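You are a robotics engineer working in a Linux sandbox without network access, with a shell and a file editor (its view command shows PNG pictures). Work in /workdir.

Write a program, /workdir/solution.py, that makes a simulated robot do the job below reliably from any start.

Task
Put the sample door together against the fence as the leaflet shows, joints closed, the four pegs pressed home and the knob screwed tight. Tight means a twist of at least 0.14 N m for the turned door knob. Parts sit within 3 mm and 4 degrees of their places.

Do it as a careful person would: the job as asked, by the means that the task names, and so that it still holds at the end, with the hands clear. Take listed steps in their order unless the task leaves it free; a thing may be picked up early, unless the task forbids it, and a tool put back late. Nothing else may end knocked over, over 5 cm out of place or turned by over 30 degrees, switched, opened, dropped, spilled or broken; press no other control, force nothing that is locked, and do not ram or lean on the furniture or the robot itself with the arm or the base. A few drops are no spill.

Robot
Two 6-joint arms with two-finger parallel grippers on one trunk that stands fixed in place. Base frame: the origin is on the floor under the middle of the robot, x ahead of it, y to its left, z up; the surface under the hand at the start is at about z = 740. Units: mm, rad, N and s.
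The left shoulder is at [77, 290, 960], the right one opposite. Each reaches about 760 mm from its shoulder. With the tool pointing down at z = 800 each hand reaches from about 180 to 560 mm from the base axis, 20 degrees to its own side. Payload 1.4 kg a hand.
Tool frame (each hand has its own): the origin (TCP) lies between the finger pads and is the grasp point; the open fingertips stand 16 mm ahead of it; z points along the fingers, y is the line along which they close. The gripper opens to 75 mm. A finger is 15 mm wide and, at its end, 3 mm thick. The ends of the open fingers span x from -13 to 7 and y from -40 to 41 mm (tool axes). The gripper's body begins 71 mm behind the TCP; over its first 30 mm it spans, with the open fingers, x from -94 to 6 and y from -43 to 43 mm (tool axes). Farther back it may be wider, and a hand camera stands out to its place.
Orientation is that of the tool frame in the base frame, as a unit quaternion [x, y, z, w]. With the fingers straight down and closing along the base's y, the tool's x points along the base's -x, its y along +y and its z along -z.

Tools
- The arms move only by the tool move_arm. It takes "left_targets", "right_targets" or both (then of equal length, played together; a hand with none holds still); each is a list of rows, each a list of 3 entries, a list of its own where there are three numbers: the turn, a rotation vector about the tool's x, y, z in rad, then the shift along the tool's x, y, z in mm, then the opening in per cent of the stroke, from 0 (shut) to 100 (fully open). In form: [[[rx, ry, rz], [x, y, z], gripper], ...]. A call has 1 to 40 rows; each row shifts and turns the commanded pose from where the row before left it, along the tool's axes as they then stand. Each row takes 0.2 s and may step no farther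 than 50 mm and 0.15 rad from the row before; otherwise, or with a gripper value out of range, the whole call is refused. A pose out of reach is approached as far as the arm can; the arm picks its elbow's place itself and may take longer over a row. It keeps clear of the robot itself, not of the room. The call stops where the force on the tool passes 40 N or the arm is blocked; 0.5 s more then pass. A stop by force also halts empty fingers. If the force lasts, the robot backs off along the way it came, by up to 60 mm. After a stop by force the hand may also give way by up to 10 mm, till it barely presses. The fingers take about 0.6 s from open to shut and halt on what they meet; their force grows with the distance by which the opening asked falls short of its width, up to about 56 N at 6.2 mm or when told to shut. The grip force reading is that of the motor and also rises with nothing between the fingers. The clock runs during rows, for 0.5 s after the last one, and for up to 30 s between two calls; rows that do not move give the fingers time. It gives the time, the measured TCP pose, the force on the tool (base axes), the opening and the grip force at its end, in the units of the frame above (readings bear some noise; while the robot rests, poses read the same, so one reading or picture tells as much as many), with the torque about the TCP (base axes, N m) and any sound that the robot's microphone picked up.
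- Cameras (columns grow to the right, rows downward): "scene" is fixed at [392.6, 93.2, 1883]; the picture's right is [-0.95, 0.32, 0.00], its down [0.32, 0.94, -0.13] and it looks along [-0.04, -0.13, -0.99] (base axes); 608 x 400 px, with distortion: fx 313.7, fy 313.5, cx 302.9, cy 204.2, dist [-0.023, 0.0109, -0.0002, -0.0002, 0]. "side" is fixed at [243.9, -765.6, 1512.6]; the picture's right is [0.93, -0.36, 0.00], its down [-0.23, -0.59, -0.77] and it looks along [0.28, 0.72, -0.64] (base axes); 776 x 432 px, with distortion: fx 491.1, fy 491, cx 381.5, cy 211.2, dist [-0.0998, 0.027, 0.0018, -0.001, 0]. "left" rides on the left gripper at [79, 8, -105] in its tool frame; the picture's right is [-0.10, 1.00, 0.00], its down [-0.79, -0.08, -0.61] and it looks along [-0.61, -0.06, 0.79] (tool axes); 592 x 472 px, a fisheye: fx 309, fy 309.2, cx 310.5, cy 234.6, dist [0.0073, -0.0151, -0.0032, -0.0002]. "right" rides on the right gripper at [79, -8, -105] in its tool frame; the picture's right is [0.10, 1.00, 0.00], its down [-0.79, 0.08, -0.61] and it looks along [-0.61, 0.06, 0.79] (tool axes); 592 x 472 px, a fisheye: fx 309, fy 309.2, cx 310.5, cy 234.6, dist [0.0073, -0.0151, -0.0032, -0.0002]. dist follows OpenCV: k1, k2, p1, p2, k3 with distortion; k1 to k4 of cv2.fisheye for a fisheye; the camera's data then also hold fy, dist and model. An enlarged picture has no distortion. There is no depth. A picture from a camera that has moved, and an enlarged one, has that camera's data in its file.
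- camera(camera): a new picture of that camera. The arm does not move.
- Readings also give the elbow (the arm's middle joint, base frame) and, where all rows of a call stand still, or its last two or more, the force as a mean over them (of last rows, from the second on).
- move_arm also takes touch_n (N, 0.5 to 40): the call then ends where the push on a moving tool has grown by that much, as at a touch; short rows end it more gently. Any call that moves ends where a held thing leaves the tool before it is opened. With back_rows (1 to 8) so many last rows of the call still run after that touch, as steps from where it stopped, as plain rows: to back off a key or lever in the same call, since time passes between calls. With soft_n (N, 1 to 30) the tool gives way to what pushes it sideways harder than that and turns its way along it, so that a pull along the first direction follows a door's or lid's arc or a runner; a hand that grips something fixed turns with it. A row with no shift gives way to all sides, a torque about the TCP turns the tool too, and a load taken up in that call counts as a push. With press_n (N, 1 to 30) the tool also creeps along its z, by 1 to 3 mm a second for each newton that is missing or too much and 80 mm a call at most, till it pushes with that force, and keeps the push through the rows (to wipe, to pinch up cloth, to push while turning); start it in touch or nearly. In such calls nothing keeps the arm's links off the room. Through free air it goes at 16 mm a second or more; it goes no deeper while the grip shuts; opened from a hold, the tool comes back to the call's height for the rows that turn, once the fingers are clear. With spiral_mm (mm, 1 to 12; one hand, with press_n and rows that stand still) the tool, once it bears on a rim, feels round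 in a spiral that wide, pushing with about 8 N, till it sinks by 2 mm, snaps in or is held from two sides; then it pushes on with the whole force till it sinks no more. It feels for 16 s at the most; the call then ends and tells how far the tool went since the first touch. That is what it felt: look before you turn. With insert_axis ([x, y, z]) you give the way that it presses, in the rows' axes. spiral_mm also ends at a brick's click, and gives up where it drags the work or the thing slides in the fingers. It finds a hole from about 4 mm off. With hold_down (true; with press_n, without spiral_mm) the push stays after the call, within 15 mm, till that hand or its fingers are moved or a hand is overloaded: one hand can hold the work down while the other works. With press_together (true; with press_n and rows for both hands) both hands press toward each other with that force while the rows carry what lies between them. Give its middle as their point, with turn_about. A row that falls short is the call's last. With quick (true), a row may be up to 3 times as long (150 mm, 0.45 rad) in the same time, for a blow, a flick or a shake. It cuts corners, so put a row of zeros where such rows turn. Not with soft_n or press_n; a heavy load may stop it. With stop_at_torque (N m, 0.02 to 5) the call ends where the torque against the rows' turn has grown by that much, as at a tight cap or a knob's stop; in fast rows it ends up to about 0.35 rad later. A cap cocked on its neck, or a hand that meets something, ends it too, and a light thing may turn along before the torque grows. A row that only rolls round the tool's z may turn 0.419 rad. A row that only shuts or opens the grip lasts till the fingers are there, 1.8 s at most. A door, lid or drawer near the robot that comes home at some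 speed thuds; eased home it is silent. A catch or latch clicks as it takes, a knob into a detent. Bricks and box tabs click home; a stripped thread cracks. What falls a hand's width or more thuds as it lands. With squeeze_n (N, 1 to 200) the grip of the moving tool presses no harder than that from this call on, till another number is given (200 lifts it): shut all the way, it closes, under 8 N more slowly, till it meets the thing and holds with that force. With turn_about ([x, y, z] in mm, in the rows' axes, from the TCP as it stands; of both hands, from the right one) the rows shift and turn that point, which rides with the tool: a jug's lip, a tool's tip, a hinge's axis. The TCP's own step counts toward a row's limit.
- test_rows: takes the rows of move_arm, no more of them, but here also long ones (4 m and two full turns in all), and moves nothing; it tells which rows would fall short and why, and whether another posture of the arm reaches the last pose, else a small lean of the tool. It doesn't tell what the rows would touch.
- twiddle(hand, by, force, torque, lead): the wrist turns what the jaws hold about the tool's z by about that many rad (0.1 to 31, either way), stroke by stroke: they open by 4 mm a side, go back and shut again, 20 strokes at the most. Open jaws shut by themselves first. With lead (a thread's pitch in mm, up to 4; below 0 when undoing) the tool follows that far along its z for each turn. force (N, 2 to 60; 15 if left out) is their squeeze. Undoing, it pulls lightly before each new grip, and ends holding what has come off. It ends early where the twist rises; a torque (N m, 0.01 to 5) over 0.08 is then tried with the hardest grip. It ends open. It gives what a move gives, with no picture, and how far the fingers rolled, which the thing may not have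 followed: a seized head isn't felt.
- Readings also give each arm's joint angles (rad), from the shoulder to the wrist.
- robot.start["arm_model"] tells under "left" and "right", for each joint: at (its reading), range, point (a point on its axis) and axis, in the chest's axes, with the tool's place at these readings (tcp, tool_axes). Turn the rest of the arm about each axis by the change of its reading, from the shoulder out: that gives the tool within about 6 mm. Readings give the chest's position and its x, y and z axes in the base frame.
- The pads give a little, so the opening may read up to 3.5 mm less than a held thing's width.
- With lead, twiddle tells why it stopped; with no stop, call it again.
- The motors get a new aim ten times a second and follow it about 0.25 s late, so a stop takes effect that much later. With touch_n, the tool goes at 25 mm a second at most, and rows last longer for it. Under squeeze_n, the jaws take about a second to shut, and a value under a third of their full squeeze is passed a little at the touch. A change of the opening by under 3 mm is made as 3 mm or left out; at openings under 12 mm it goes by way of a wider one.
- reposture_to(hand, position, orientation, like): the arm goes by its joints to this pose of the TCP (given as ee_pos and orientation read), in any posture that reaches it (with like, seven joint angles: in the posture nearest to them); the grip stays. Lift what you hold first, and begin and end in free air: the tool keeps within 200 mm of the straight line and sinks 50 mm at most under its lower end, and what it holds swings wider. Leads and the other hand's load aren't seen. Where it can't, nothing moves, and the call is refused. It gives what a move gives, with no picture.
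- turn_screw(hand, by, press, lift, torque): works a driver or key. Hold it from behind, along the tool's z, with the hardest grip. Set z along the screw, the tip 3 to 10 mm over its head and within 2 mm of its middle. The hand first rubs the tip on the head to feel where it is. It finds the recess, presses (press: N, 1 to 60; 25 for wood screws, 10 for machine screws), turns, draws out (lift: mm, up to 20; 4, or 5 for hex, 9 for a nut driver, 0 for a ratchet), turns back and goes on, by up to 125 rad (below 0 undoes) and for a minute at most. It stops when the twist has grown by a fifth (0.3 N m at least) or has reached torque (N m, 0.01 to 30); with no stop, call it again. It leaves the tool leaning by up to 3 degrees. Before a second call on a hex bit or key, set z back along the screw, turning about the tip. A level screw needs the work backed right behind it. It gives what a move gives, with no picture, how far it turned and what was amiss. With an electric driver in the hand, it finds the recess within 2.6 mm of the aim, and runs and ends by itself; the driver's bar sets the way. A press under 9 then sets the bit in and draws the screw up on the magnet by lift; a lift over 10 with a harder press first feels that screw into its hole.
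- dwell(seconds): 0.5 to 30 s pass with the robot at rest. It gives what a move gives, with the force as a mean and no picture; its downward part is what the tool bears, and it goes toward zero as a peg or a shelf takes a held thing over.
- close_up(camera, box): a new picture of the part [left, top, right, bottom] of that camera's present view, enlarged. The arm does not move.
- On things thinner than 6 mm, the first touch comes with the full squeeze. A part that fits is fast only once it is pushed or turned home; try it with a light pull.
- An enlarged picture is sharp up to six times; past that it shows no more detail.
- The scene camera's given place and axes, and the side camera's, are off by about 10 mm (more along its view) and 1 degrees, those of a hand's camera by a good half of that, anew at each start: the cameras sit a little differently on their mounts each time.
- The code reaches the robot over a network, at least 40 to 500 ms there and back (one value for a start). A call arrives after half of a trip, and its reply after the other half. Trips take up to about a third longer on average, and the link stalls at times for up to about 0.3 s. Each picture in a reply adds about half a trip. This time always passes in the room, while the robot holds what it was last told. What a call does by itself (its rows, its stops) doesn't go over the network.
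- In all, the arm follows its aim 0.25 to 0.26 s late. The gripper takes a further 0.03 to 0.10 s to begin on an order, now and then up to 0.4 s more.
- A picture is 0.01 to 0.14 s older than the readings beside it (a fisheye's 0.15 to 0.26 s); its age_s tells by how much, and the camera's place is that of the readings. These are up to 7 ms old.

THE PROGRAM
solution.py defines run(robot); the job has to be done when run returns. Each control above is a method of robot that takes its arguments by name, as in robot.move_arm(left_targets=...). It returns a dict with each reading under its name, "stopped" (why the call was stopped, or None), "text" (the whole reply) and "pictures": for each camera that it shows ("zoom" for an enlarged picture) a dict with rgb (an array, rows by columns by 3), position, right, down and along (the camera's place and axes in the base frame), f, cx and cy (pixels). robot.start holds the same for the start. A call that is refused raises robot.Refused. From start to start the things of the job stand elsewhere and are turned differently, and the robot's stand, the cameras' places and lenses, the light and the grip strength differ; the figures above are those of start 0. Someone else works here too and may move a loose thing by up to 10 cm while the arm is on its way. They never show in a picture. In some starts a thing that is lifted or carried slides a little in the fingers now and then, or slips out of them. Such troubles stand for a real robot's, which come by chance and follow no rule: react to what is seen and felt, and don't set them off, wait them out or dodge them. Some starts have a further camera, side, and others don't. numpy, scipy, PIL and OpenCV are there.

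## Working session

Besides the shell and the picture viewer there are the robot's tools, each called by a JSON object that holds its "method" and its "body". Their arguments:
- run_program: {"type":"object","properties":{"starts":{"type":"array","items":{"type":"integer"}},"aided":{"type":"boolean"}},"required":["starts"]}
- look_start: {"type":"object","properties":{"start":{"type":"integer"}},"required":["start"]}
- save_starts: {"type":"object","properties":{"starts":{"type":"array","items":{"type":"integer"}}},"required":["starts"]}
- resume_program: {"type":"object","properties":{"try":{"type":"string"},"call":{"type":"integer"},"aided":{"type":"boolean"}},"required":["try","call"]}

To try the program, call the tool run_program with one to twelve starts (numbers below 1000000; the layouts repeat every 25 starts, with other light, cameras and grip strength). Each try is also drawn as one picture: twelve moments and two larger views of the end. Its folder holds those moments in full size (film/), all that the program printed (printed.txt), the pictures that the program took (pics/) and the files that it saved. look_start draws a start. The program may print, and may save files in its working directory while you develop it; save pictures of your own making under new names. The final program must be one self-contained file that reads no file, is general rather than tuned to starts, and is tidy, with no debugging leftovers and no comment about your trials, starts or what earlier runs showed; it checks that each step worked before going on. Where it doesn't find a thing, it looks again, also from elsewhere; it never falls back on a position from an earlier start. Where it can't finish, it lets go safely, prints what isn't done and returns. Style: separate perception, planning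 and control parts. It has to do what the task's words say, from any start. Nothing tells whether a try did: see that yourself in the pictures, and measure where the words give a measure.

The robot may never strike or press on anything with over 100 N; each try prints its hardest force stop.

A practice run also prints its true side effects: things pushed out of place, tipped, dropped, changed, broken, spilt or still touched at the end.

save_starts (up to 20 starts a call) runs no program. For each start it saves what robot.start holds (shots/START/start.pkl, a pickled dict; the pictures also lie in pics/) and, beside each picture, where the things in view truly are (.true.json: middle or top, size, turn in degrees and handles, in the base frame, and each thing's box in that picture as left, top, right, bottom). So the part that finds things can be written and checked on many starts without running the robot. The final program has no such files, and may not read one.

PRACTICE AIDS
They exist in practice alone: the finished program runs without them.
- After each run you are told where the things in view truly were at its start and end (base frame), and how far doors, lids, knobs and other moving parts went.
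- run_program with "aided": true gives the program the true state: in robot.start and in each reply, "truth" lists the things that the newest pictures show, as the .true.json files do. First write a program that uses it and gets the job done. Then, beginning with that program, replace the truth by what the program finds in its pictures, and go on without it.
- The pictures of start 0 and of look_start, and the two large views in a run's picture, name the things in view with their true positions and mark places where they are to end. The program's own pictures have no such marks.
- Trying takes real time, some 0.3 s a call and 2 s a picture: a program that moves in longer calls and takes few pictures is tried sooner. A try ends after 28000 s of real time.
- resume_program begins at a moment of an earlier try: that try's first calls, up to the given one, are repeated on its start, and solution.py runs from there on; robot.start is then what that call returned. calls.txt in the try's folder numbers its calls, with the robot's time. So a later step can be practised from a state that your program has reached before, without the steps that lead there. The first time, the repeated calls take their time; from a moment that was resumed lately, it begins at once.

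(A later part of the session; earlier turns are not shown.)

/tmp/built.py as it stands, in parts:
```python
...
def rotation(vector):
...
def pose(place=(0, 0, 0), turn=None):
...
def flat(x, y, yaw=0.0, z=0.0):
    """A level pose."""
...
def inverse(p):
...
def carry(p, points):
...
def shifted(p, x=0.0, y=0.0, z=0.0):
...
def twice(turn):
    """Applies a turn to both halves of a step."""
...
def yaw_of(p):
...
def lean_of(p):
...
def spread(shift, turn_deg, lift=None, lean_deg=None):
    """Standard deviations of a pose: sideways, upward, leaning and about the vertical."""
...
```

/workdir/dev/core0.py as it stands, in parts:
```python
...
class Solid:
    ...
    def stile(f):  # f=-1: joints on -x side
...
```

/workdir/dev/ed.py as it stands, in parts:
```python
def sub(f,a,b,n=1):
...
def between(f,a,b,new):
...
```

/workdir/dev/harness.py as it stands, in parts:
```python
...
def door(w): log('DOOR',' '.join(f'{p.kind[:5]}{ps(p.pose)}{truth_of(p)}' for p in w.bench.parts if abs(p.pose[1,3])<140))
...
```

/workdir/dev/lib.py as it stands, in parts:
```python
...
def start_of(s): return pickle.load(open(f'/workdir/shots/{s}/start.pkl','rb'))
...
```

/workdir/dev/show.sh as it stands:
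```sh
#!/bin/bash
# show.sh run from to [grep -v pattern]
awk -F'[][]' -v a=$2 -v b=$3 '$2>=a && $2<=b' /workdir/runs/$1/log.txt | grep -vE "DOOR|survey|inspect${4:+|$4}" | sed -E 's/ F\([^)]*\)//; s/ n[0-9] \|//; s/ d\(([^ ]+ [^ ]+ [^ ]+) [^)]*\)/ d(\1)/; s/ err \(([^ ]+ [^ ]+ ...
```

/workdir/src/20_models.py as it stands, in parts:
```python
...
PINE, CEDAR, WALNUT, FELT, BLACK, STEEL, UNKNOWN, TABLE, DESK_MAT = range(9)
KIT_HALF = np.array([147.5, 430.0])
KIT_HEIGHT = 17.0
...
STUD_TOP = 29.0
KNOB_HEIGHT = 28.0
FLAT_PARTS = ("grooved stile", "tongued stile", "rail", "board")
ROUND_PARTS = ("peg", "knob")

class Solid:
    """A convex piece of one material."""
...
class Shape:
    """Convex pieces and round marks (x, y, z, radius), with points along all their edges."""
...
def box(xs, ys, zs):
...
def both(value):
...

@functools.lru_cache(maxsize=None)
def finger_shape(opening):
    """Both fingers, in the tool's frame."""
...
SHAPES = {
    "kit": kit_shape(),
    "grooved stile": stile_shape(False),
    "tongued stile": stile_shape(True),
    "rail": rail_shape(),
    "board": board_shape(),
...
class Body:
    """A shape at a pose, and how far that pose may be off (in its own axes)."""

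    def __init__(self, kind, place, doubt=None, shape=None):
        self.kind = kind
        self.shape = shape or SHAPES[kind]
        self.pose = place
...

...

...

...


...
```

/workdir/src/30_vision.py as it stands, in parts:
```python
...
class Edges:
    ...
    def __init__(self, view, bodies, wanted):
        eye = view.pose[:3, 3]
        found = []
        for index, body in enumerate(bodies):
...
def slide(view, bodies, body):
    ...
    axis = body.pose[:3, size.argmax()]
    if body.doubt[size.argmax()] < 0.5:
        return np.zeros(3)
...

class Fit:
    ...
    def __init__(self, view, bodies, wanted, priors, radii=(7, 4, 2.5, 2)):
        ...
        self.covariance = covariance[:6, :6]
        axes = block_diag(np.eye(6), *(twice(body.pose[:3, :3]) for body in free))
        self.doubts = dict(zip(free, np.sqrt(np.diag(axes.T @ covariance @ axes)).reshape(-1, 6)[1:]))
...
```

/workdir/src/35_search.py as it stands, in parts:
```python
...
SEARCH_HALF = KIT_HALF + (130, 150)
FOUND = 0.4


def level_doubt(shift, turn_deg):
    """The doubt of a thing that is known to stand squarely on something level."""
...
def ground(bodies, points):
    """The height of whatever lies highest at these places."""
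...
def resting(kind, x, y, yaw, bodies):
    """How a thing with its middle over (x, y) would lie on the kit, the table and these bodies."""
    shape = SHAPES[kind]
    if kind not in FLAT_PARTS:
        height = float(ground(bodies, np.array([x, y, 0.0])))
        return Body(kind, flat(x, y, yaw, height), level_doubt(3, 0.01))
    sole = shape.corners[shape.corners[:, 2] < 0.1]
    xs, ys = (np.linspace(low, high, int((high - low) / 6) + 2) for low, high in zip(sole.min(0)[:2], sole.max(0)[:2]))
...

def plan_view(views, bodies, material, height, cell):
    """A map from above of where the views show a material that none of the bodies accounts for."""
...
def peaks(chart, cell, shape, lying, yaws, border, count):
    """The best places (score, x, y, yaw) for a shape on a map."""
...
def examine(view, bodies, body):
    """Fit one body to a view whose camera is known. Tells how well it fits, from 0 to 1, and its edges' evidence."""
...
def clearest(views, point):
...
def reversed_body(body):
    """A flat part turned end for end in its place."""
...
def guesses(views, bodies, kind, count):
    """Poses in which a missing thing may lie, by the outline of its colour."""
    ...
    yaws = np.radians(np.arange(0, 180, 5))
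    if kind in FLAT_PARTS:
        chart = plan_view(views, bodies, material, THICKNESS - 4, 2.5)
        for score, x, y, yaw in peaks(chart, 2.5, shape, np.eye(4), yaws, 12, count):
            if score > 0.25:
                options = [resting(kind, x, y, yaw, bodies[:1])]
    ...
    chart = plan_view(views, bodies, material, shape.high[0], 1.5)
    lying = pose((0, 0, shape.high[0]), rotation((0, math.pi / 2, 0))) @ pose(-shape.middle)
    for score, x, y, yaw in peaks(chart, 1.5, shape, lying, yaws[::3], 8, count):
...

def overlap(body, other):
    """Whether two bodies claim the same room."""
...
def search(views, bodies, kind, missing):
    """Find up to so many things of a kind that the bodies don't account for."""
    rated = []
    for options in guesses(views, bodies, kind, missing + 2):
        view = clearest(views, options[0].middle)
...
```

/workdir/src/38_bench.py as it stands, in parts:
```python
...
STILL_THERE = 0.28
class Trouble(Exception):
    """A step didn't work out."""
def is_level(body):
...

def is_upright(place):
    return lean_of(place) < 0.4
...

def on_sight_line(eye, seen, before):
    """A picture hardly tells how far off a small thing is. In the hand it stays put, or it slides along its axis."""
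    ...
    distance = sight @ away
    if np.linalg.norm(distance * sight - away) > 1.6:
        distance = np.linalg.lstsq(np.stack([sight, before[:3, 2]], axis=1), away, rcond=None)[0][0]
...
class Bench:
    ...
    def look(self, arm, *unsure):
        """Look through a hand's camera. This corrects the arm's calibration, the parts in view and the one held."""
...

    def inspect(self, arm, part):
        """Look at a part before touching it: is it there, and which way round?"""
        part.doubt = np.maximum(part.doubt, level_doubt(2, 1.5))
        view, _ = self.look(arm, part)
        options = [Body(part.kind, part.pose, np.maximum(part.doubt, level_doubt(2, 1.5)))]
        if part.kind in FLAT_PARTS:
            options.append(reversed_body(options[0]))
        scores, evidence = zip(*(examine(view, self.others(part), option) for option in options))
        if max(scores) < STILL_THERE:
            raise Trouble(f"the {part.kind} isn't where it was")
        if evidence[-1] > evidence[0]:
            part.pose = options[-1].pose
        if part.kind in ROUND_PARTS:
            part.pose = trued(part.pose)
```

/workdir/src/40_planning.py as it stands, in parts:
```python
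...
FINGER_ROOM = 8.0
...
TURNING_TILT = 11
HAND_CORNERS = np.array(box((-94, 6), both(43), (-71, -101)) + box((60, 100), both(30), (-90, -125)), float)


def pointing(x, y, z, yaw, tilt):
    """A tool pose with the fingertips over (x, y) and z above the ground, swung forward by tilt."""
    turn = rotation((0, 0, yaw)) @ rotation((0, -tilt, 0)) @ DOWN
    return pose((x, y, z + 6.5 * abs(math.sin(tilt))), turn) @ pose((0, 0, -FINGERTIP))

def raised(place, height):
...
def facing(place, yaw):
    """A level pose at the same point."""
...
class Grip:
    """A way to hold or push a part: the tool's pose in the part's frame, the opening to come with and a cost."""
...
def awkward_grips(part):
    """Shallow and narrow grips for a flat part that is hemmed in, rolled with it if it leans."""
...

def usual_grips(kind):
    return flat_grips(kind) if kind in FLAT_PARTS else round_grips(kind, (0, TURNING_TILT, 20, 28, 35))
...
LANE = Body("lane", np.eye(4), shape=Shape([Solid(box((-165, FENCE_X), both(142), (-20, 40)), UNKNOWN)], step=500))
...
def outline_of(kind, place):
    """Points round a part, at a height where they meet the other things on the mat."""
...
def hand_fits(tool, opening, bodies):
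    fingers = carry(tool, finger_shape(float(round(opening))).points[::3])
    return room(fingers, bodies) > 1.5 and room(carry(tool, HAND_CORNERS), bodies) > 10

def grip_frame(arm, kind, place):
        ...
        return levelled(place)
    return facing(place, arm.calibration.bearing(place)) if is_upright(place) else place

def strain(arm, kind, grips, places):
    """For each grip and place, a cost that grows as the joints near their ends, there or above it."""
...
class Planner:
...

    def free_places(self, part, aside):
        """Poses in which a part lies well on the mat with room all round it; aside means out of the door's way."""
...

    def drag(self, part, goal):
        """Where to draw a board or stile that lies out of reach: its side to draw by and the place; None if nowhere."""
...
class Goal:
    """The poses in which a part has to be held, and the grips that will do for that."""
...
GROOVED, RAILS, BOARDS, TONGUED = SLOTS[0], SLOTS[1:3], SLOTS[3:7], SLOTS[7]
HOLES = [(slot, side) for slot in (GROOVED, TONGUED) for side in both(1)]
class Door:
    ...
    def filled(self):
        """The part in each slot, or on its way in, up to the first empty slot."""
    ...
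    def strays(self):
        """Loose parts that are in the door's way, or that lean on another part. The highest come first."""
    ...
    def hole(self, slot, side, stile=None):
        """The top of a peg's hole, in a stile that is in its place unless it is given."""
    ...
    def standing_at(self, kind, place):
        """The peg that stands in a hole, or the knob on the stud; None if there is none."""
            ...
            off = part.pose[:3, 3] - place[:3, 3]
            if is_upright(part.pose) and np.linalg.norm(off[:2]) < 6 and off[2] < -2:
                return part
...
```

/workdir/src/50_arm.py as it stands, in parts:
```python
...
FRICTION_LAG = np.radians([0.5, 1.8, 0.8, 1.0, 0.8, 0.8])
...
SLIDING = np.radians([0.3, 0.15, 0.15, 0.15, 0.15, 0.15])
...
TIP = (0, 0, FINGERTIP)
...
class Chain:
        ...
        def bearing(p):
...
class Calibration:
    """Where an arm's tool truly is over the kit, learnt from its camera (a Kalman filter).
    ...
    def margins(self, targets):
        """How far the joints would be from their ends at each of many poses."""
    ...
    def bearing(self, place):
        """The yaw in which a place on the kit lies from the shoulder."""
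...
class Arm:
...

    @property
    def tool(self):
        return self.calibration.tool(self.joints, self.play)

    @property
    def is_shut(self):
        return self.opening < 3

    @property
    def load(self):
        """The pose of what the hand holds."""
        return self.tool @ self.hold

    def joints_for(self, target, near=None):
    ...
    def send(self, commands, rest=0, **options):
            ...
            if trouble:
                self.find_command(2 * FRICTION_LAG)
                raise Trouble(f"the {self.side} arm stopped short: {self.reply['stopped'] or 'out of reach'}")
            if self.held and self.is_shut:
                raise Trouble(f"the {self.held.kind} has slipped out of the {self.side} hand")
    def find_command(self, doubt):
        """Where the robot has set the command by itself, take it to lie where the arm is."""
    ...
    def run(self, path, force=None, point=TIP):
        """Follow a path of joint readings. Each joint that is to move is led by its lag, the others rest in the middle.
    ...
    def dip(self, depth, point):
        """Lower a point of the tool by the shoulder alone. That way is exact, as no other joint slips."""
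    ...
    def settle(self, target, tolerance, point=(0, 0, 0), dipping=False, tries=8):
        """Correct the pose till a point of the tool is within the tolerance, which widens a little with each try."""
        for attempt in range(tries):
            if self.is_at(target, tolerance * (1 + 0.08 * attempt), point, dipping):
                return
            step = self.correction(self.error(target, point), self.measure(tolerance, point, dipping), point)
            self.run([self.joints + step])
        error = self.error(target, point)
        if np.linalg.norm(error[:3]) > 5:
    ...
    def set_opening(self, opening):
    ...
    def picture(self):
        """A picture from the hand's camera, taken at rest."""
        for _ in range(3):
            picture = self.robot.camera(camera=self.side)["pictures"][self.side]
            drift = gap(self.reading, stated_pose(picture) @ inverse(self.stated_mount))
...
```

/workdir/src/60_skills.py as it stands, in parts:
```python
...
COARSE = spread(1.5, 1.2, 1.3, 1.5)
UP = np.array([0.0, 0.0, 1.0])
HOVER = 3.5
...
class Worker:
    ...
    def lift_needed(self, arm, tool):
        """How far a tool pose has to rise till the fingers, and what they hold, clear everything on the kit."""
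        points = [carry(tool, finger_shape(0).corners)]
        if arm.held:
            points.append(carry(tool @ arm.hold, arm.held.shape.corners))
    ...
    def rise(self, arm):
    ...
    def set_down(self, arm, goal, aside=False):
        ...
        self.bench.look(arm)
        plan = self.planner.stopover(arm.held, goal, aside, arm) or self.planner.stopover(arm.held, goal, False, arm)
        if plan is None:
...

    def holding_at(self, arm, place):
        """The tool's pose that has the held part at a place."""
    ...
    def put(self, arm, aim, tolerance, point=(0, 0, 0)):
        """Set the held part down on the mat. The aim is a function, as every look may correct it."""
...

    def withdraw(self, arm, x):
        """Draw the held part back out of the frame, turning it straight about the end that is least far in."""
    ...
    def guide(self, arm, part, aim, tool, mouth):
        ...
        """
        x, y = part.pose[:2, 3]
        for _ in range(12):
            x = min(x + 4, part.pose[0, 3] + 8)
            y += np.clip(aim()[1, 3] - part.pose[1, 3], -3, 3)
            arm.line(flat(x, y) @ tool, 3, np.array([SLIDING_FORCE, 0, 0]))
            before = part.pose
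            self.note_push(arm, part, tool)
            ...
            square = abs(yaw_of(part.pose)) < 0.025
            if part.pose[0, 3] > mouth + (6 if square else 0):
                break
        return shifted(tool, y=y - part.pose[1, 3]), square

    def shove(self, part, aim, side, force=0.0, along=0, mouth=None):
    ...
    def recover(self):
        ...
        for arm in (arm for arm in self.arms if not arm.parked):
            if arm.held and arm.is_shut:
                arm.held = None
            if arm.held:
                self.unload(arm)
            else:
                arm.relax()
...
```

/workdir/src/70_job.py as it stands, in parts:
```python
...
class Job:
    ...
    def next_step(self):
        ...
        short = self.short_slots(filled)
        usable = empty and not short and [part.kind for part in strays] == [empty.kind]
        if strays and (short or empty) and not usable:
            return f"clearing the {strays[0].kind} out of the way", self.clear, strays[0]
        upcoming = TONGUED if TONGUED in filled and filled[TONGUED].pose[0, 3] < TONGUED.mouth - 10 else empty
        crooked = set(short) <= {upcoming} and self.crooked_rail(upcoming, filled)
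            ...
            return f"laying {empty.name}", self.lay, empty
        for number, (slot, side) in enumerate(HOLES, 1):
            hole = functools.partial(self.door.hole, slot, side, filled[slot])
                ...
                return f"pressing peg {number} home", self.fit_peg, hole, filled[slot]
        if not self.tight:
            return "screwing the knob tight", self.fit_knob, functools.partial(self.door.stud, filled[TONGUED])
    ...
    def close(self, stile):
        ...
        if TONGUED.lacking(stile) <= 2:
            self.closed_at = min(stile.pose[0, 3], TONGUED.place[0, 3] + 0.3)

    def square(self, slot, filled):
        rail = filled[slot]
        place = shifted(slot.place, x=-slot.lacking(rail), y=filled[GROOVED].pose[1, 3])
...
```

```bash
cd /workdir && W=190 dev/show.sh 031_start11 291 312; W=190 dev/show.sh 031_start8 338 352;  W=190 dev/show.sh 031_start15 0 16; grep -c "squaring" runs/031_*/log.txt; W=190 dev/show.sh 031_start12 84 100
```

```text
[291] line (-65.1 0.1 21.6 0 15) e(1.9 -5.1 -6.7)
[292] line (-66.1 0.1 21.6 0 15) e(-2.3 -5.1 -6.7) f(3 0 0)
[293] line (-69.6 5.4 25.6 0.3 15) e(-3.1 2.3 -1.5)
[294] line (-66.5 3.1 68.2 0 15.2) e(-0.3 -0.2 0.8)
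[295] look #70 r (-66 3.1 67.6 -0.1 14.9) sh 0.84/1475 d(0.2 -0.2 0.3) board (-32.3 4.9 0 0 0) 0.79/471 T(-0.2 -1.9 0 0 0)
[295] ===== squaring the rails for the tongued stile t=638 real=983
[296] swing r (-75.7 110.1 68.3 0 20) e(-2 0.4 -1.1)
[298] line (-75.7 110.1 21.3 0 20) e(-0.1 0.3 -0.6)
[299] look #71 r (-75.4 109.3 21.6 -0.1 19.9) sh 0.73/863 d(0.3 -0.5 -0.3) n1
[300] settle 1x left (-0.3 -0.2 -1 -0.3 -0.1 1)
[301] move_arm {} STOP: stopped in row 2 (right hand): the held thing left the tool
[304] line (-75.1 110.4 68.3 -1 19.9) e(1.8 1.7 3.7)
[305] swing r (-282.3 -474.8 230.7 -61 3) e(-8.6 1.3 -0.6)
[309] fetch tongued stile right grip (2.5 0 19 90 0) open 59 final True
[310] swing r (-116.4 -294.4 67 90 0) e(1.4 0.5 -0.5)
[311] look #72 r (-117.1 -293.5 67.5 89.4 0.5) sh 0.77/784 d(0.7 1.3 -0.1) tongued (-119.5 -294.3 0 -0.2 0) 0.70/254 T(1 -0.7 -0.5 0 0)
[338] look #84 l (-101.1 4.6 26.3 -89.9 28.6) sh 0.76/498 d(-0.3 -0.2 -0.2) board (-103.7 0.8 4.2 0.1 0.2) 0.50/478 T(1.2 -1.8 -0.2 0 0)
[339] dip 4.8 -> (-104.6 1.7 1 0.1 0.5)
[340] dip 1.6 -> (-104.7 1.6 1 0.1 0.5)
[341] dip 1.6 -> (-104.7 1.6 1 0.1 0.5)
[343] line (-102.1 5.3 68.2 -89.9 28.4) e(0.4 -0.5 0.5)
[344] look #85 l (-102.2 6.1 67.7 -89.9 28.4) sh 0.68/1417 d(0.2 0.3 0.1) board (-104.3 0.9 0 0.1 0) 0.53/449 T(0.8 -1.9 0 0 0)
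[344] ===== pushing board 4 home t=675 real=1058
[345] swing l (-142.3 0.8 68.3 0.1 25) e(-2.9 -0.9 -3.5)
[346] look #86 l (-139.9 1.8 71.5 0.3 25.2) sh 0.83/2277 d(-0.6 0.1 -0.2) board (-104.6 0.8 0 0.3 0) 0.89/486 T(1.1 -1.8 0 0 0)
[348] line (-142.6 0.6 21.8 0.3 25) e(-2.4 -0.1 -1.8)
[350] settle 2x left (0 -0.4 -1.3 0.4 -0.5 -0.2)
[351] line (-126.6 1.1 21.8 0.2 25) e(3.9 1.8 -3.2)
[352] line (-106.6 1.1 21.8 0.2 25) e(2.9 1.8 -3.9)
[1] swing l (-306.3 536.6 227.7 60.2 2.4) e(0.4 2.1 -3.8)
[2] swing r (-306.3 -476.6 227.7 -60.2 2.4) e(0.1 0.9 -2.8)
[6] fetch board right grip (2.5 -37.9 23.3 90 20) open 48 final False
[7] swing r (-44.7 -90 147.2 0 17.2) e(3.3 1.8 11.1)
[8] look #1 r (-41.9 -91.8 132.3 -0.1 12.8) sh 0.78/2394 d(6.2 0 -3.8) n1
[9] swing r (-91.2 -133 117 68.8 11.5) e(0.7 -1.6 0.9)
[10] look #2 r (-90 -133.9 116.2 69.1 11.2) sh 0.84/979 d(1.8 -2.5 0.1) n1
[11] swing r (-24.7 -250 107.2 0 17.2) e(-0.6 1.4 1.3)
[12] look #3 r (-27.5 -249.1 106.9 0.2 17.3) sh 0.85/1657 d(-3.4 2.3 1) n1
[12] swing TROUBLE the right arm can't reach [-177.  179.   68.]
[15] swing r (-327.4 -512.3 229 -60 2) e(-1.2 -1.1 -0.2)
runs/031_start0/log.txt:1
runs/031_start11/log.txt:1
runs/031_start12/log.txt:3
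runs/031_start15/log.txt:2
runs/031_start3/log.txt:4
runs/031_start8/log.txt:3
[84] look #24 l (-117.5 -29.5 69.8 -89.4 9.8) sh 0.72/1034 d(2 3.9 0.2) rail (-120.3 -30.8 0 90.1 0) 0.71/241 T(1.3 -1.2 0 90 0)
[86] line (-120.3 -29.3 41.9 -89.9 10) e(1.1 -0.8 -0.7)
[87] look #25 l (-122 -27.7 43 -90.3 9.7) sh 0.68/844 d(-0.6 0.8 0.4) rail (-120.1 -31 0 90.1 0) 0.70/241 T(1.1 -1 0 90 0)
[88] line (-120.2 -29.4 19.9 -89.9 10) e(1.5 0.2 -1.4)
[91] settle 3x left (1.2 0.2 -1.5 0 -0.3 -0.1)
[93] look #26 l (-121.3 -29.2 20.8 -90 9.9) sh 0.53/451 d(0.1 0.4 -0.6) rail (-121.5 -31.1 -0.5 89.9 0.4) 0.70/185 T(0.4 -0.9 0.5 90 0)
[93] pick rail opening 37.6 force 54.9
[94] line (-121.3 -29.2 40.8 -90 9.9) e(0.7 -1.4 4.8) load (-122.3 -29.6 14.7 90 0.8)
[95] line (-122 -27.8 73.1 -89.9 9.6) e(-0.6 0 2.8) load (-121.7 -29.5 48.9 90 0.9)
[96] move_arm {} STOP: stopped in row 8 (left hand): the held thing left the tool
[96] swing TROUBLE the left arm stopped short: stopped in row 8 (left hand): the held thing left the tool
[99] swing l (-331.8 432.8 234.7 61.5 3.7) e(-2.2 -1.3 -2.2)
```

```bash
cd /workdir && cat > /tmp/b.py <<'EOF'
import sys; sys.path.insert(0,'/workdir/dev')
from harness import *
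class R: start=start_of(0)
a=Arm(R,'right'); a.calibration=Calibration(a.chain,flat(485,-30,0,757)); print(a.chain.low,a.chain.high)
for x,y in ((-110,-220),(-20,-220),(60,-220),(-110,0),(-110,-340)):
    b=a.calibration.bearing(flat(x,y)); print('place',x,y,'bearing %.0f'%np.degrees(b))
    for t in (-55,-45,-35,-20,35,45,55):
        hs=np.arange(-180,180,15); T=np.array([pointing(x,y,10,b+np.radians(h),np.radians(t)) for h in hs]); H=T.copy(); H[:,2,3]+=50
        m=np.minimum(a.calibration.margins(T),a.calibration.margins(H)); print('%4d '%t,''.join('#' if v>.15 else '+' if v>.06 else '.' for v in m))
EOF
python3 /tmp/b.py
```

```text
[-2.58 -1.54  0.5  -1.54  0.03 -2.06] [3.02 2.06 3.05 1.54 3.11 2.06]
place -110 -220 bearing 9
 -55  ...+###+.........+###+..
 -45  ...+####.........####+..
 -35  ....#####+.....+#####...
 -20  ....#################...
  35  ......#############.....
  45  ......+###########+.....
  55  .......#####+#####......
place -20 -220 bearing 7
 -55  ....###...........###...
 -45  ....###...........###...
 -35  ....####.........####...
 -20  ....#####.......#####...
  35  ......#############.....
  45  ......#############.....
  55  .......###########......
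place 60 -220 bearing 6
 -55  ....##.............##...
 -45  ....##.............##...
 -35  ....##+...........+##...
 -20  ....+##...........##+...
  35  ......#############.....
  45  ......+###########+.....
  55  .......###########......
place -110 0 bearing 41
 -55  ....###...........###...
 -45  ....###...........###...
 -35  ....###+.........+###...
 -20  ....#####.......#####...
  35  ......#############.....
  45  ......#############.....
  55  .......###########......
place -110 -340 bearing -12
 -55  ...+###+.........+###+..
 -45  ...+####.........####+..
 -35  ....#####+.....+#####...
 -20  ....#################...
  35  ......#############.....
  45  ......+###########+.....
  55  .......#####+#####......
```

```bash
cd /workdir && cat > /tmp/e.py <<'EOF'
import sys; sys.path.insert(0,'/workdir/dev')
from ed import *
f='src/20_models.py'
sub(f,'''    """A shape at a pose, and how far that pose may be off (in its own axes)."""''','''    """A shape at a pose, and how far that pose may be off."""''')
sub(f,'''    @property
    def covariance(self):
        axes = twice(self.pose[:3, :3])
        return axes * self.doubt ** 2 @ axes.T
''','''    @property
    def axes(self):
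        """The axes of the doubt: its own, but the kit's for a round part."""
        return twice(np.eye(3) if self.kind in ROUND_PARTS else self.pose[:3, :3])

    @property
    def covariance(self):
        return self.axes * self.doubt ** 2 @ self.axes.T

    @property
    def has_fallen(self):
        return self.kind in ROUND_PARTS and lean_of(self.pose) > 0.6
''')
f='src/30_vision.py'
sub(f,"*(twice(body.pose[:3, :3]) for body in free)","*(body.axes for body in free)")
sub(f,"    if body.doubt[size.argmax()] < 0.5:","    if axis @ body.covariance[:3, :3] @ axis < 0.25:")
f='src/35_search.py'
sub(f,'''    if kind not in FLAT_PARTS:
        height = float(ground(bodies, np.array([x, y, 0.0])))
        return Body(kind, flat(x, y, yaw, height), level_doubt(3, 0.01))
''','')
sub(f,"How a thing with its middle over (x, y) would lie","How a flat part with its middle over (x, y) would lie")
sub(f,'''def plan_view(''','''def leaning_over(kind, lean):
    """The pose of a round part that rests on the mat with its middle over the origin and its top toward +x."""
    body = Body(kind, pose(turn=rotation((0, lean, 0))) @ pose(-SHAPES[kind].middle))
    return shifted(body.pose, z=-body.bottom)


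def postures(kind, eye, spot, bodies):
    """The ways in which a round part may stand or lie if an eye sees its middle toward a spot. Upright comes first."""
    options = []
    for lean in np.radians(RESTING_LEANS[kind]):
        lying = math.sin(lean) > 0.5
        place, middle = leaning_over(kind, lean), spot
        for _ in range(2):
            floor = float(ground(bodies, middle))
            height = floor + carry(place, SHAPES[kind].middle)[2]
            middle = eye + (spot - eye) * (eye[2] - height) / (eye[2] - spot[2])
        options += [Body(kind, flat(*middle[:2], yaw, floor) @ place, level_doubt(3, 12 if lying else 0.01))
                    for yaw in np.radians(np.arange(0, 360, 30) if lying else [0])]
    return options


def plan_view(''')
sub(f,"FOUND = 0.4\n",'FOUND = 0.4\nPLAIN = 0.6\nRESTING_LEANS = {"peg": (0, 90), "knob": (0, 74, 90, 180)}\n')
between(f,'''    lying = pose((0, 0, shape.high[0]), rotation''','def overlap','''    for score, x, y, _ in peaks(chart, 1.5, shape, leaning_over(kind, math.pi / 2), yaws[::3], 8, count):
        if score > 0.2:
            spot = np.array([x, y, shape.high[0]])
            yield postures(kind, clearest(views, spot).pose[:3, 3], spot, bodies)


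def likeliest(view, bodies, options):
    """The score and the body of the option that a view bears out best. A round part that plainly stands does so."""
    rated = []
    for body in options:
        rated.append((*examine(view, bodies, body), body))
        if body.kind in ROUND_PARTS and not body.has_fallen and rated[-1][0] > PLAIN:
            return rated[-1][0], body
    least = 0.75 * max(score for score, _, _ in rated)
    score, _, body = max((rating for rating in rated if rating[0] >= least), key=lambda rating: rating[1])
    return score, body


''')
between(f,'''    rated = []
    for options in guesses''','''    found = []''','''    rated = [likeliest(clearest(views, options[0].middle), bodies, options)
             for options in guesses(views, bodies, kind, missing + 2)]
''')
f='src/38_bench.py'
between(f,'def is_upright','def on_sight_line','')
sub(f,'''    if np.linalg.norm(distance * sight - away) > 1.6:''','''    if np.linalg.norm(distance * sight - away) > 1.6 and abs(sight @ before[:3, 2]) < 0.9:''')
between(f,'    def inspect','','''    def inspect(self, arm, part):
        """Look at a part before touching it: is it there, and which way round? If not, is it near by?"""
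        part.doubt = np.maximum(part.doubt, level_doubt(2, 1.5))
        view, _ = self.look(arm, part)
        others = self.others(part)
        options = [Body(part.kind, part.pose, np.maximum(part.doubt, level_doubt(2, 1.5)))]
        if part.kind in FLAT_PARTS:
            options.append(reversed_body(options[0]))
        elif part.bottom > ground(others, part.middle) - 2:
            options += postures(part.kind, view.pose[:3, 3], part.middle, others)
        score, seen = likeliest(view, others, options)
        if score < STILL_THERE:
            self.stale = True
            seen = next(iter(search([view], others, part.kind, 1)), None)
        if seen is None:
            raise Trouble(f"the {part.kind} isn't where it was")
        if seen is not options[0]:
            part.pose, part.doubt = seen.pose, seen.doubt
''')
f='src/40_planning.py'
between(f,'HAND_CORNERS =','\n\n\ndef pointing','''HAND = Shape([Solid(box((-94, 6), both(43), (-71, -101)), BLACK), Solid(box((60, 100), both(30), (-90, -125)), BLACK)],
             step=8)
SPINS = [flat(0, 0, angle) for angle in np.radians(np.arange(0, 360, 15))]''')
sub(f,'''    if kind in FLAT_PARTS:
        axis = hold[:3, np.abs(hold[1, :2]).argmax()]
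        turn = rotation(np.cross(axis * np.sign(axis[1]), (0, 1, 0)))
''','''    if kind in FLAT_PARTS or abs(hold[1, 2]) > 0.7:
        axis = hold[:3, np.abs(hold[1, :2]).argmax() if kind in FLAT_PARTS else 2]
        turn = rotation(np.cross(axis * np.sign(axis[1]), (0, 1, 0)))
''')
between(f,'@functools.lru_cache(maxsize=None)\ndef round_grips','def usual_grips','''def pinching(x, z, tilt, floor=0.0):
    """A tool pose with the pads on a point in the plane y = 0, as far as the floor allows."""
    height = max(z - 8.5 * math.cos(tilt) - 6.5 * abs(math.sin(tilt)), floor + 1.6)
    return pointing(x + 8.5 * math.sin(tilt), 0, height, 0, tilt)


@functools.lru_cache(maxsize=None)
def round_grips(kind, tilts):
    """Grips on the top of a peg, which leave its foot free to enter a hole, or round the head of the knob."""
    grips = []
    for yaw, tilt in itertools.product(np.radians((0, -30, 30, -60, 60, -90, 90)), np.radians(tilts)):
        tool = pointing(2.3 - 6.1 * math.cos(tilt), 0, 21, 0, tilt) if kind == "peg" else pinching(0, KNOB_HEAD, tilt)
        grips.append(Grip(flat(0, 0, yaw) @ tool, 8 if kind == "peg" else 31, yaw ** 2 + tilt ** 2))
    return grips


def fallen_grips(part, resting):
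    """Grips on a round part that has fallen over, in which it can be put on the mat in a resting pose.

    They go across it, with the hand leaning along it, or on its ends; on the neck of a knob that is upside down.
    """
    axis, size = part.pose[:3, 2], part.shape.high - part.shape.low
    along = math.atan2(axis[1], axis[0])
    if axis[2] < -0.9:
        ways = [(1, 22, yaw) for yaw in np.radians(np.arange(0, 360, 30))]
    else:
        ways = [(size[2] - 7.5, size[0], along + turn) for turn in (0, math.pi)]
        ways += [(size[2] / 2, size[2], along + turn) for turn in both(math.pi / 2)]
    tilts = np.radians((-43, -39, -35, -20, 0, 20, 35, 40, 42, 44, 47, 50))
    grips = []
    for (height, width, yaw), tilt, (shift, room) in itertools.product(ways, tilts, ((0, 8), (0, 4), (-4.5, 8), (4.5, 8))):
        x, y, z = carry(part.pose, (0, 0, height))
        tool = inverse(part.pose) @ flat(x, y, yaw) @ pinching(shift, z, tilt, part.bottom)
        if any(hand_fits(raised(resting, -KIT_HEIGHT) @ spin @ tool, width + 2 * room, []) for spin in SPINS):
            grips.append(Grip(tool, width, 3 * tilt ** 2 + abs(shift) / 4 + (FINGER_ROOM - room) / 4, room))
    return grips


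def on_its_side(kind):
    """The pose in which a round part is laid down, with a little room under it for the fingertips."""
    return raised(leaning_over(kind, math.pi / 2), 2)


''')
sub('src/20_models.py',"KNOB_HEIGHT = 28.0\n","KNOB_HEIGHT = 28.0\nKNOB_HEAD = 20.5\n")
sub(f,"room(carry(tool, HAND_CORNERS), bodies) > 10","room(carry(tool, HAND.points), bodies) > 10")
sub(f,"if is_upright(place) else place","if lean_of(place) < 0.6 else place")
sub(f,"if is_upright(part.pose) and np","if not part.has_fallen and np")
between(f,'    def free_places','    def drag(','''    def free_places(self, part, aside, lying):
        """Poses in which a part rests on the mat with room all round it; aside means out of the door's way."""
        bodies = self.bench.others(part) + [LANE] * aside
        yaws = np.radians((0, 90, 180, 270) if part.kind in FLAT_PARTS else (135, 180, 225) if lying else (0,))
        resting = on_its_side(part.kind) if lying else np.eye(4)
        places = []
        for x, y, yaw in itertools.product(range(-120, 101, 20), range(-390, 391, 30), yaws):
            points = outline_of(part.kind, flat(x, y, yaw))
            if np.all(np.abs(points[:, :2]) < KIT_HALF - 4 - 30 * lying) and room(points, bodies) > 13:
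                places.append(flat(x, y, yaw) @ resting)
        return places

    def leg(self, kind, arms, grips, ends, places):
        """For each place, the least cost of carrying a part between it and the ends in one grip."""
        costs = [np.full(len(places), np.inf)]
        for arm in arms:
            at_ends = strain(arm, kind, grips, ends).max(axis=1) if ends else np.array([grip.cost for grip in grips])
            best = [index for index in np.argsort(at_ends)[:12 if ends else 24] if at_ends[index] < np.inf]
            if best:
                costs += list(np.maximum(strain(arm, kind, [grips[index] for index in best], places), at_ends[best, None]))
        return np.min(costs, axis=0)

    def stopover(self, part, goal, aside, holder=None, lying=False):
        """Where to set a part down so that it can go on to its goal: the arm, the grip and the place; None if nowhere.

        A round part that is in the hand may be thought of as spun about its axis.
        """
        if holder:
            spins = SPINS if part.kind in ROUND_PARTS else SPINS[:1]
            arms, grips, starts = [holder], [Grip(spin @ inverse(holder.hold), holder.opening, 0) for spin in spins], []
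        else:
            arms, grips, starts = self.arms, usual_grips(part.kind), [part.pose]
        places = self.free_places(part, aside, lying)
        if not places:
            return None
        total = self.leg(part.kind, arms, grips, starts, places)
        total += np.minimum(self.leg(part.kind, self.arms, goal.grips, goal.places, places), 50)
        total += [sum(np.linalg.norm(gap(place, end)[:3]) for end in (part.pose, *goal.places[:1])) / 600 for place in places]
        for index in np.argsort(total)[:60 if holder else 15]:
            way = self.way(part, grips, [*starts, places[index]], arms) if total[index] < np.inf else None
            if way and (not lying or self.way(part, goal.grips, [places[index]])):
                return *way, places[index]
        return None

    def parking(self, arm, goal, aside):
        """Where to set down what a hand holds. A round part that it can't stand up is laid so that it can be next."""
        part = arm.held
        plan = self.stopover(part, goal, aside, arm) or (aside and self.stopover(part, goal, False, arm))
        if plan or part.kind in FLAT_PARTS:
            return plan
        righting = fallen_grips(Body(part.kind, leaning_over(part.kind, math.pi / 2)), np.eye(4))
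        return self.stopover(part, Goal([], righting), True, arm, lying=True)

    def fetch(self, part, goal, aside=False):
        """How to pick a part up: the arm, the grip and whether that grip serves at the goal; None if it can't be done."""
        if part.has_fallen:
            way = (self.way(part, fallen_grips(part, np.eye(4)), [part.pose])
                   or self.way(part, fallen_grips(part, on_its_side(part.kind)), [part.pose]))
            return way and (*way, False)
        if is_level(part):
            way = None if aside else self.way(part, goal.grips, [part.pose, *goal.places])
            if way:
                return *way, True
            way = self.stopover(part, goal, aside)
            if way:
                return *way[:2], False
        way = self.way(part, awkward_grips(part) if part.kind in FLAT_PARTS else usual_grips(part.kind), [part.pose])
        return way and (*way, False)

''')
f='src/60_skills.py'
sub(f,"        points = [carry(tool, finger_shape(0).corners)]\n","        points = [carry(tool, finger_shape(0).corners), carry(tool, HAND.corners)]\n")
sub(f,"how far a tool pose has to rise till the fingers, and what they hold, clear".replace('how','How'),"How far a tool pose has to rise till the hand, and what it holds, clear")
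sub(f,'''        if part.kind in ROUND_PARTS:
            part.pose = frame
''','''        if part.kind in ROUND_PARTS:
            part.pose = frame
        if part.kind == "peg" and part.has_fallen:
            arm.dip(carry(arm.tool, finger_shape(0).corners)[:, 2].min() - part.bottom, TIP)
''')
between(f,'        plan = self.planner.stopover(arm.held','    def holding_at','''        plan = self.planner.parking(arm, goal, aside)
        if not plan:
            raise Trouble(f"there is no free place for the {arm.held.kind}")
        arm.hold = inverse(plan[1].tool)
        self.put(arm, lambda: plan[2], spread(3, 3, 1.5, 1.5))

''')
between(f,'''        for _ in range(3):
            if arm.load[2, 3] > 0.6:''','    def withdraw','''        for _ in range(3 if arm.held.kind in FLAT_PARTS else 6):
            height = gap(aim(), arm.load)[2]
            if height > 0.6 or arm.held.kind in ROUND_PARTS:
                arm.dip(max(height + 0.6, 1.5 * (arm.held.kind in ROUND_PARTS)), arm.hold[:3, 3])
            if height - gap(aim(), arm.load)[2] < 0.4 and height < 3:
                break
        load = arm.load
        if lean_of(load) > 0.6:
            self.let_go(arm, shifted(load, z=-Body(arm.held.kind, load).bottom), level_doubt(4, 5))
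        else:
            self.let_go(arm, flat(*load[:2, 3], yaw_of(load)), level_doubt(1.5, 1))

    def let_go(self, arm, place=None, doubt=UNKNOWN_HEIGHT):
        """Open the fingers on a part that rests at a place, or else level where the hand has it, and see where it is."""
        part, load = arm.held, arm.load
        arm.held = None
        self.bench.parts.append(part)
        part.pose = place if place is not None else load if lean_of(load) > 0.6 else facing(load, yaw_of(load))
        part.doubt = doubt
        arm.set_opening(arm.opening + 2 + 2 * FINGER_ROOM)
        self.rise(arm)
        self.bench.look(arm, part)

''')
sub(f,"UP = np.array","UNKNOWN_HEIGHT = spread(0.3, 0.01, 2, 0.03)\nUP = np.array")
sub(f,'''        x, y = part.pose[:2, 3]
        for _ in range(12):
            x = min(x + 4, part.pose[0, 3] + 8)
            y += np.clip(aim()[1, 3] - part.pose[1, 3], -3, 3)
''','''        x, y = part.pose[:2, 3]
        reached = []
        for _ in range(12):
            x = min(x + 4, part.pose[0, 3] + 8)
            y = np.clip(y + np.clip(aim()[1, 3] - part.pose[1, 3], -3, 3), part.pose[1, 3] - 6, part.pose[1, 3] + 6)
''')
sub(f,'''            if part.pose[0, 3] > mouth + (6 if square else 0):
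                break
        return shifted(tool, y=y - part.pose[1, 3]), square
''','''            reached.append(part.pose[0, 3])
            if reached[-1] > mouth + (6 if square else 0) or (len(reached) > 4 and np.ptp(reached[-4:]) < 1):
                break
        return shifted(tool, y=y - part.pose[1, 3]), square and reached[-1] > mouth - 1
''')
sub(f,'''            if arm.held and arm.is_shut:
                arm.held = None
''','''            if arm.held and arm.is_shut:
                arm.held.pose, arm.held.doubt = arm.load, UNKNOWN_HEIGHT
                self.bench.parts += [arm.held] * bool(arm.held.bottom < ground(self.bench.bodies, arm.held.middle))
                arm.held = None
''')
f='src/50_arm.py'
sub(f,'''                self.find_command(2 * FRICTION_LAG)
                raise Trouble(''','''                self.find_command(2 * FRICTION_LAG)
            if trouble and (commands or self.held or "left the tool" not in str(self.reply["stopped"])):
                raise Trouble(''')
sub(f,'''        for attempt in range(tries):
            if self.is_at''','''        extra = np.zeros(6)
        for attempt in range(tries):
            if self.is_at''')
sub(f,'''            self.run([self.joints + step])
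        error =''','''            extra *= extra * step > 0
            before = self.joints
            self.run([before + step + extra])
            stuck = (np.abs(step) > 2 * SLIDING) & ((self.joints - before) * step < 0.3 * step ** 2)
            extra = np.clip(extra + stuck * np.sign(step) * 2 * SLIDING, -FRICTION_LAG, FRICTION_LAG) * (not dipping)
        error =''')
sub(f,'''which widens a little with each try."""''','''which widens a little with each try.

        A joint that hasn't moved is led a little farther the next time.
        """''')
f='src/70_job.py'
between(f,'        usable = empty','        upcoming =','''        holes = [] if empty else [functools.partial(self.door.hole, slot, side, filled[slot]) for slot, side in HOLES]
        pegged = [self.door.standing_at("peg", hole()) in self.bench.built_in for hole in holes]
        wanted = empty.kind if empty else "knob" if all(pegged) else "peg"
        if strays and (short or [part.kind for part in strays] != [wanted]):
            return f"clearing the {strays[0].kind} out of the way", self.clear, strays[0]
''')
between(f,'        for number, (slot, side) in enumerate(HOLES, 1):','        if not self.tight','''        if not all(pegged):
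            number = pegged.index(False)
            return f"pressing peg {number + 1} home", self.fit_peg, holes[number], filled[HOLES[number][0]]
''')
sub(f,'''            self.closed_at = min(stile.pose[0, 3], TONGUED.place[0, 3] + 0.3)
''','''            self.closed_at = min(stile.pose[0, 3], TONGUED.place[0, 3] + 0.3)
        elif stile.pose[0, 3] < TONGUED.mouth:
            self.pushes[TONGUED] += 1
''')
EOF
python3 /tmp/e.py; grep -n "is_upright\|trued\|HAND_CORNERS" src/*; cat dev/plan_test.py
```

```text
import sys; sys.path.insert(0,'/workdir/dev')
from harness import *
class R: pass
def sh(p): return 'None' if p is None else f'{p[0].side[0]}{np.degrees(np.arccos(-p[1].tool[2,2])):.0f}'+('' if p[1].opening-p[1].width>15 else f'r{(p[1].opening-p[1].width)/2:.0f}')
for s in map(int,sys.argv[1:]) if len(sys.argv)>1 else range(25):
    r=R(); r.start=start_of(s); j=Job(r); w=j.worker; K,B=truth_world(truth_things(s)); out=''
    for a in w.arms: a.calibration=Calibration(a.chain,K)
    for b in B[1:]:
        b.doubt=level_doubt(1,1)
        if lean_of(b.pose)>.03:
            o=resting(b.kind,*b.middle[:2],yaw_of(b.pose),B[:1]); b.pose,b.doubt=o.pose,spread(4,3,4,9)
        if b.kind=='grooved stile': b.pose=flat(112,0)
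    w.bench.parts=B[1:]; t=time.time()
    def fetch(p,goal,aside=False):
        global out
        for _ in range(4):
            pl=w.planner.fetch(p,goal,aside)
            if pl is None:
                d=w.planner.drag(p,goal) if p.kind in('board','tongued stile') else None
                if d is None: out+='[FAIL]'; return
                out+='D'+sh(w.planner.way(p,pushers(p.kind,d[0]),[p.pose@flat(6*d[0],0),d[1]]))+'>'; p.pose=d[1]; continue
            out+=sh(pl)
            if pl[2]: return
            a=pl[0]; a.hold=clamped(p.kind,inverse(grip_frame(a,p.kind,p.pose)@pl[1].tool)@(p.pose if p.kind in FLAT_PARTS else grip_frame(a,p.kind,p.pose))); a.opening=pl[1].width
            so=w.planner.stopover(p,goal,aside,a) or w.planner.stopover(p,goal,False,a)
            if so is None: out+='[NOSTOP]'; return
            p.pose,p.doubt=so[2],level_doubt(1,1); out+='S'+v([*p.pose[:2,3],yaw_of(p.pose)*57.3],0)
            if aside: return
        out+='[LOOP]'
    for _ in range(30):
        st=j.next_step()
        if st is None: break
        name,m,*a=st; out+=' '
        if m==j.clear: out+='C:'; fetch(a[0],Goal([],usual_grips(a[0].kind)),True)
        elif m==j.lay and not any(q.kind==a[0].kind for q in j.door.loose()): w.bench.parts.append(Body(a[0].kind,a[0].entry,level_doubt(1,1))); out+='?'
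        elif m==j.fit_knob and not w.bench.of_kind('knob'): break
        elif m==j.fit_peg and not any(q.kind=='peg' for q in j.door.loose()): w.bench.parts.append(Body('peg',flat(5,-375,0,2),level_doubt(1,1)))
        elif m==j.lay:
            p=j.choose(a[0].kind,a[0].goal); out+=p.kind[0].upper()+':'; fetch(p,a[0].goal); p.pose,p.doubt=a[0].entry,level_doubt(1,1)
        elif m==j.push_home:
            sl,p=a; out+='p'+sh(w.planner.way(p,pushers(p.kind,sl.rear),[p.pose@flat(6*sl.rear,0),sl.place]))[:4]; p.pose=sl.place
            if sl is TONGUED: j.closed_at=-70
            if sl is BOARDS[3]: out+=' sq'+''.join(sh(w.planner.way(j.door.filled()[q],tenon_grips(q.rear),[q.place]))[:3] for q in RAILS)
        elif m==j.fit_peg:
            h=a[0](); g=Goal([h,raised(h,-16)],usual_grips('peg')); p=j.choose('peg',g); out+='P:'; fetch(p,g); p.pose=raised(h,-16); w.bench.built_in.add(p)
        elif m==j.fit_knob:
            h=a[0](); g=Goal([raised(h,-8)],round_grips("knob",(TURNING_TILT,))); p=j.choose('knob',g); out+='K:'; fetch(p,g); p.pose=raised(h,-11); w.bench.built_in.add(p); j.tight=True; out+=" sweep "+v([np.degrees(np.subtract(*w.planner.sweep(a,p.pose,g.grips[0].tool))) for a in w.arms],0)
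        else: out+=name; break
    print(s,v(K[:2,3],0),out,'%.0fs'%(time.time()-t),flush=True)
```

```bash
cd /workdir && grep -n "def fallen_grips\|def parking\|def postures\|def likeliest\|UNKNOWN_HEIGHT\|def press\|def sink\|wanted = empty\|extra = " src/* && python3 -c "
import sys; sys.path.insert(0,'dev')
from harness import *
print('loads')" && sed -i 's/so=w.planner.stopover(p,goal,aside,a) or w.planner.stopover(p,goal,False,a)/a.held=p; so=w.planner.parking(a,goal,aside); a.held=None/; s/if so is None:/if not so:/' dev/plan_test.py && (python3 dev/plan_test.py 0 1 2 3 4 5 6 7 8 9 10 11 12 > /tmp/p1.txt 2>&1 & python3 dev/plan_test.py 13 14 15 16 17 18 19 20 21 22 23 24 > /tmp/p2.txt 2>&1; wait; cat /tmp/p1.txt /tmp/p2.txt | grep -cE "FAIL|NOSTOP|LOOP|None|Error"; cat /tmp/p1.txt /tmp/p2.txt | sed -E 's/^([0-9]+ \([^)]*\)).* (P:[^ ]*.*P:.*P:.*P:.*)/\1 \2/' | cut -c1-170)
```

```text
src/35_search.py:50:def postures(kind, eye, spot, bodies):
src/35_search.py:165:def likeliest(view, bodies, options):
src/40_planning.py:104:def fallen_grips(part, resting):
src/40_planning.py:269:    def parking(self, arm, goal, aside):
src/50_arm.py:432:        extra = np.zeros(6)
src/50_arm.py:441:            extra = np.clip(extra + stuck * np.sign(step) * 2 * SLIDING, -FRICTION_LAG, FRICTION_LAG) * (not dipping)
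src/60_skills.py:10:UNKNOWN_HEIGHT = spread(0.3, 0.01, 2, 0.03)
src/60_skills.py:215:    def let_go(self, arm, place=None, doubt=UNKNOWN_HEIGHT):
src/60_skills.py:339:    def sink(self, arm, hole):
src/60_skills.py:351:    def press(self, arm, snaps):
src/60_skills.py:426:                arm.held.pose, arm.held.doubt = arm.load, UNKNOWN_HEIGHT
src/70_job.py:30:        wanted = empty.kind if empty else "knob" if all(pegged) else "peg"
loads
0
0 (460 20) P:r28 P:r11S(-60 -150 0)l28 P:r11 P:r28 K:r11 sweep (220 220) 7s
1 (460 20) P:r28 P:r11S(-60 -150 0)l28 P:r11 P:r28 K:r11 sweep (220 220) 8s
2 (510 -30) P:r35 P:r20S(-80 -150 0)l35 P:r28 P:r35 K:r11 sweep (220 220) 7s
3 (510 20) P:r35 P:r20S(-60 -150 0)l35 P:r28 P:r35 K:r11 sweep (220 220) 8s
4 (510 20) P:r35 P:r20S(-60 -150 0)l35 P:r28 P:r35 K:r11 sweep (220 220) 8s
5 (460 -130) P:r20 P:r35 P:r20 P:r28 K:r11 sweep (0 220) 1s
6 (460 -30) P:r28 P:r11S(-100 -150 0)l28 P:r11 P:r20 K:r11 sweep (220 220) 8s
7 (510 -80) P:r28 P:r20S(-120 -120 0)l35 P:r28 P:r35 K:r11 sweep (0 220) 8s
8 (510 -80) P:r28 P:r20S(-120 -120 0)l35 P:r28 P:r35 K:r11 sweep (0 220) 13s
9 (510 -30) P:r35 P:r20S(-80 -150 0)l35 P:r28 P:r35 K:r11 sweep (220 220) 8s
10 (510 -30) P:r35 P:r20S(-80 -150 0)l35 P:r28 P:r35 K:r11 sweep (220 220) 8s
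11 (460 -30) P:r28 P:r11S(-100 -150 0)l28 P:r11 P:r20 K:r11 sweep (220 220) 6s
12 (510 70) P:r35 P:r20S(-20 -150 0)l28 P:r20 P:r35 K:r11S(-120 -90 0)l11 sweep (220 0) 15s
13 (460 20) P:r28 P:r11S(-60 -150 0)l28 P:r11 P:r28 K:r11 sweep (220 220) 9s
14 (510 -30) P:r35 P:r20S(-80 -150 0)l35 P:r28 P:r35 K:r11 sweep (220 220) 9s
15 (510 20) P:r35 P:r20S(-60 -150 0)l35 P:r28 P:r35 K:r11 sweep (220 220) 10s
16 (460 -30) P:r28 P:r11S(-100 -150 0)l28 P:r11 P:r20 K:r11 sweep (220 220) 5s
17 (510 -80) P:r28 P:r20S(-120 -120 0)l35 P:r28 P:r35 K:r11 sweep (0 220) 8s
18 (510 20) P:r35 P:r20S(-60 -150 0)l35 P:r28 P:r35 K:r11 sweep (220 220) 8s
19 (510 -30) P:r35 P:r20S(-80 -150 0)l35 P:r28 P:r35 K:r11 sweep (220 220) 12s
20 (460 -30) P:r28 P:r11S(-100 -150 0)l28 P:r11 P:r20 K:r11 sweep (220 220) 7s
21 (510 -80) P:r28 P:r20S(-120 -120 0)l35 P:r28 P:r35 K:r11 sweep (0 220) 8s
22 (510 20) P:r35 P:r20S(-60 -150 0)l35 P:r28 P:r35 K:r11 sweep (220 220) 7s
23 (460 70) P:r28 P:r11S(-40 -150 0)l20 P:r11 P:r35 K:r11 sweep (220 220) 6s
24 (510 -80) P:r28 P:r20S(-120 -120 0)l35 P:r28 P:r35 K:r11 sweep (0 220) 8s
```

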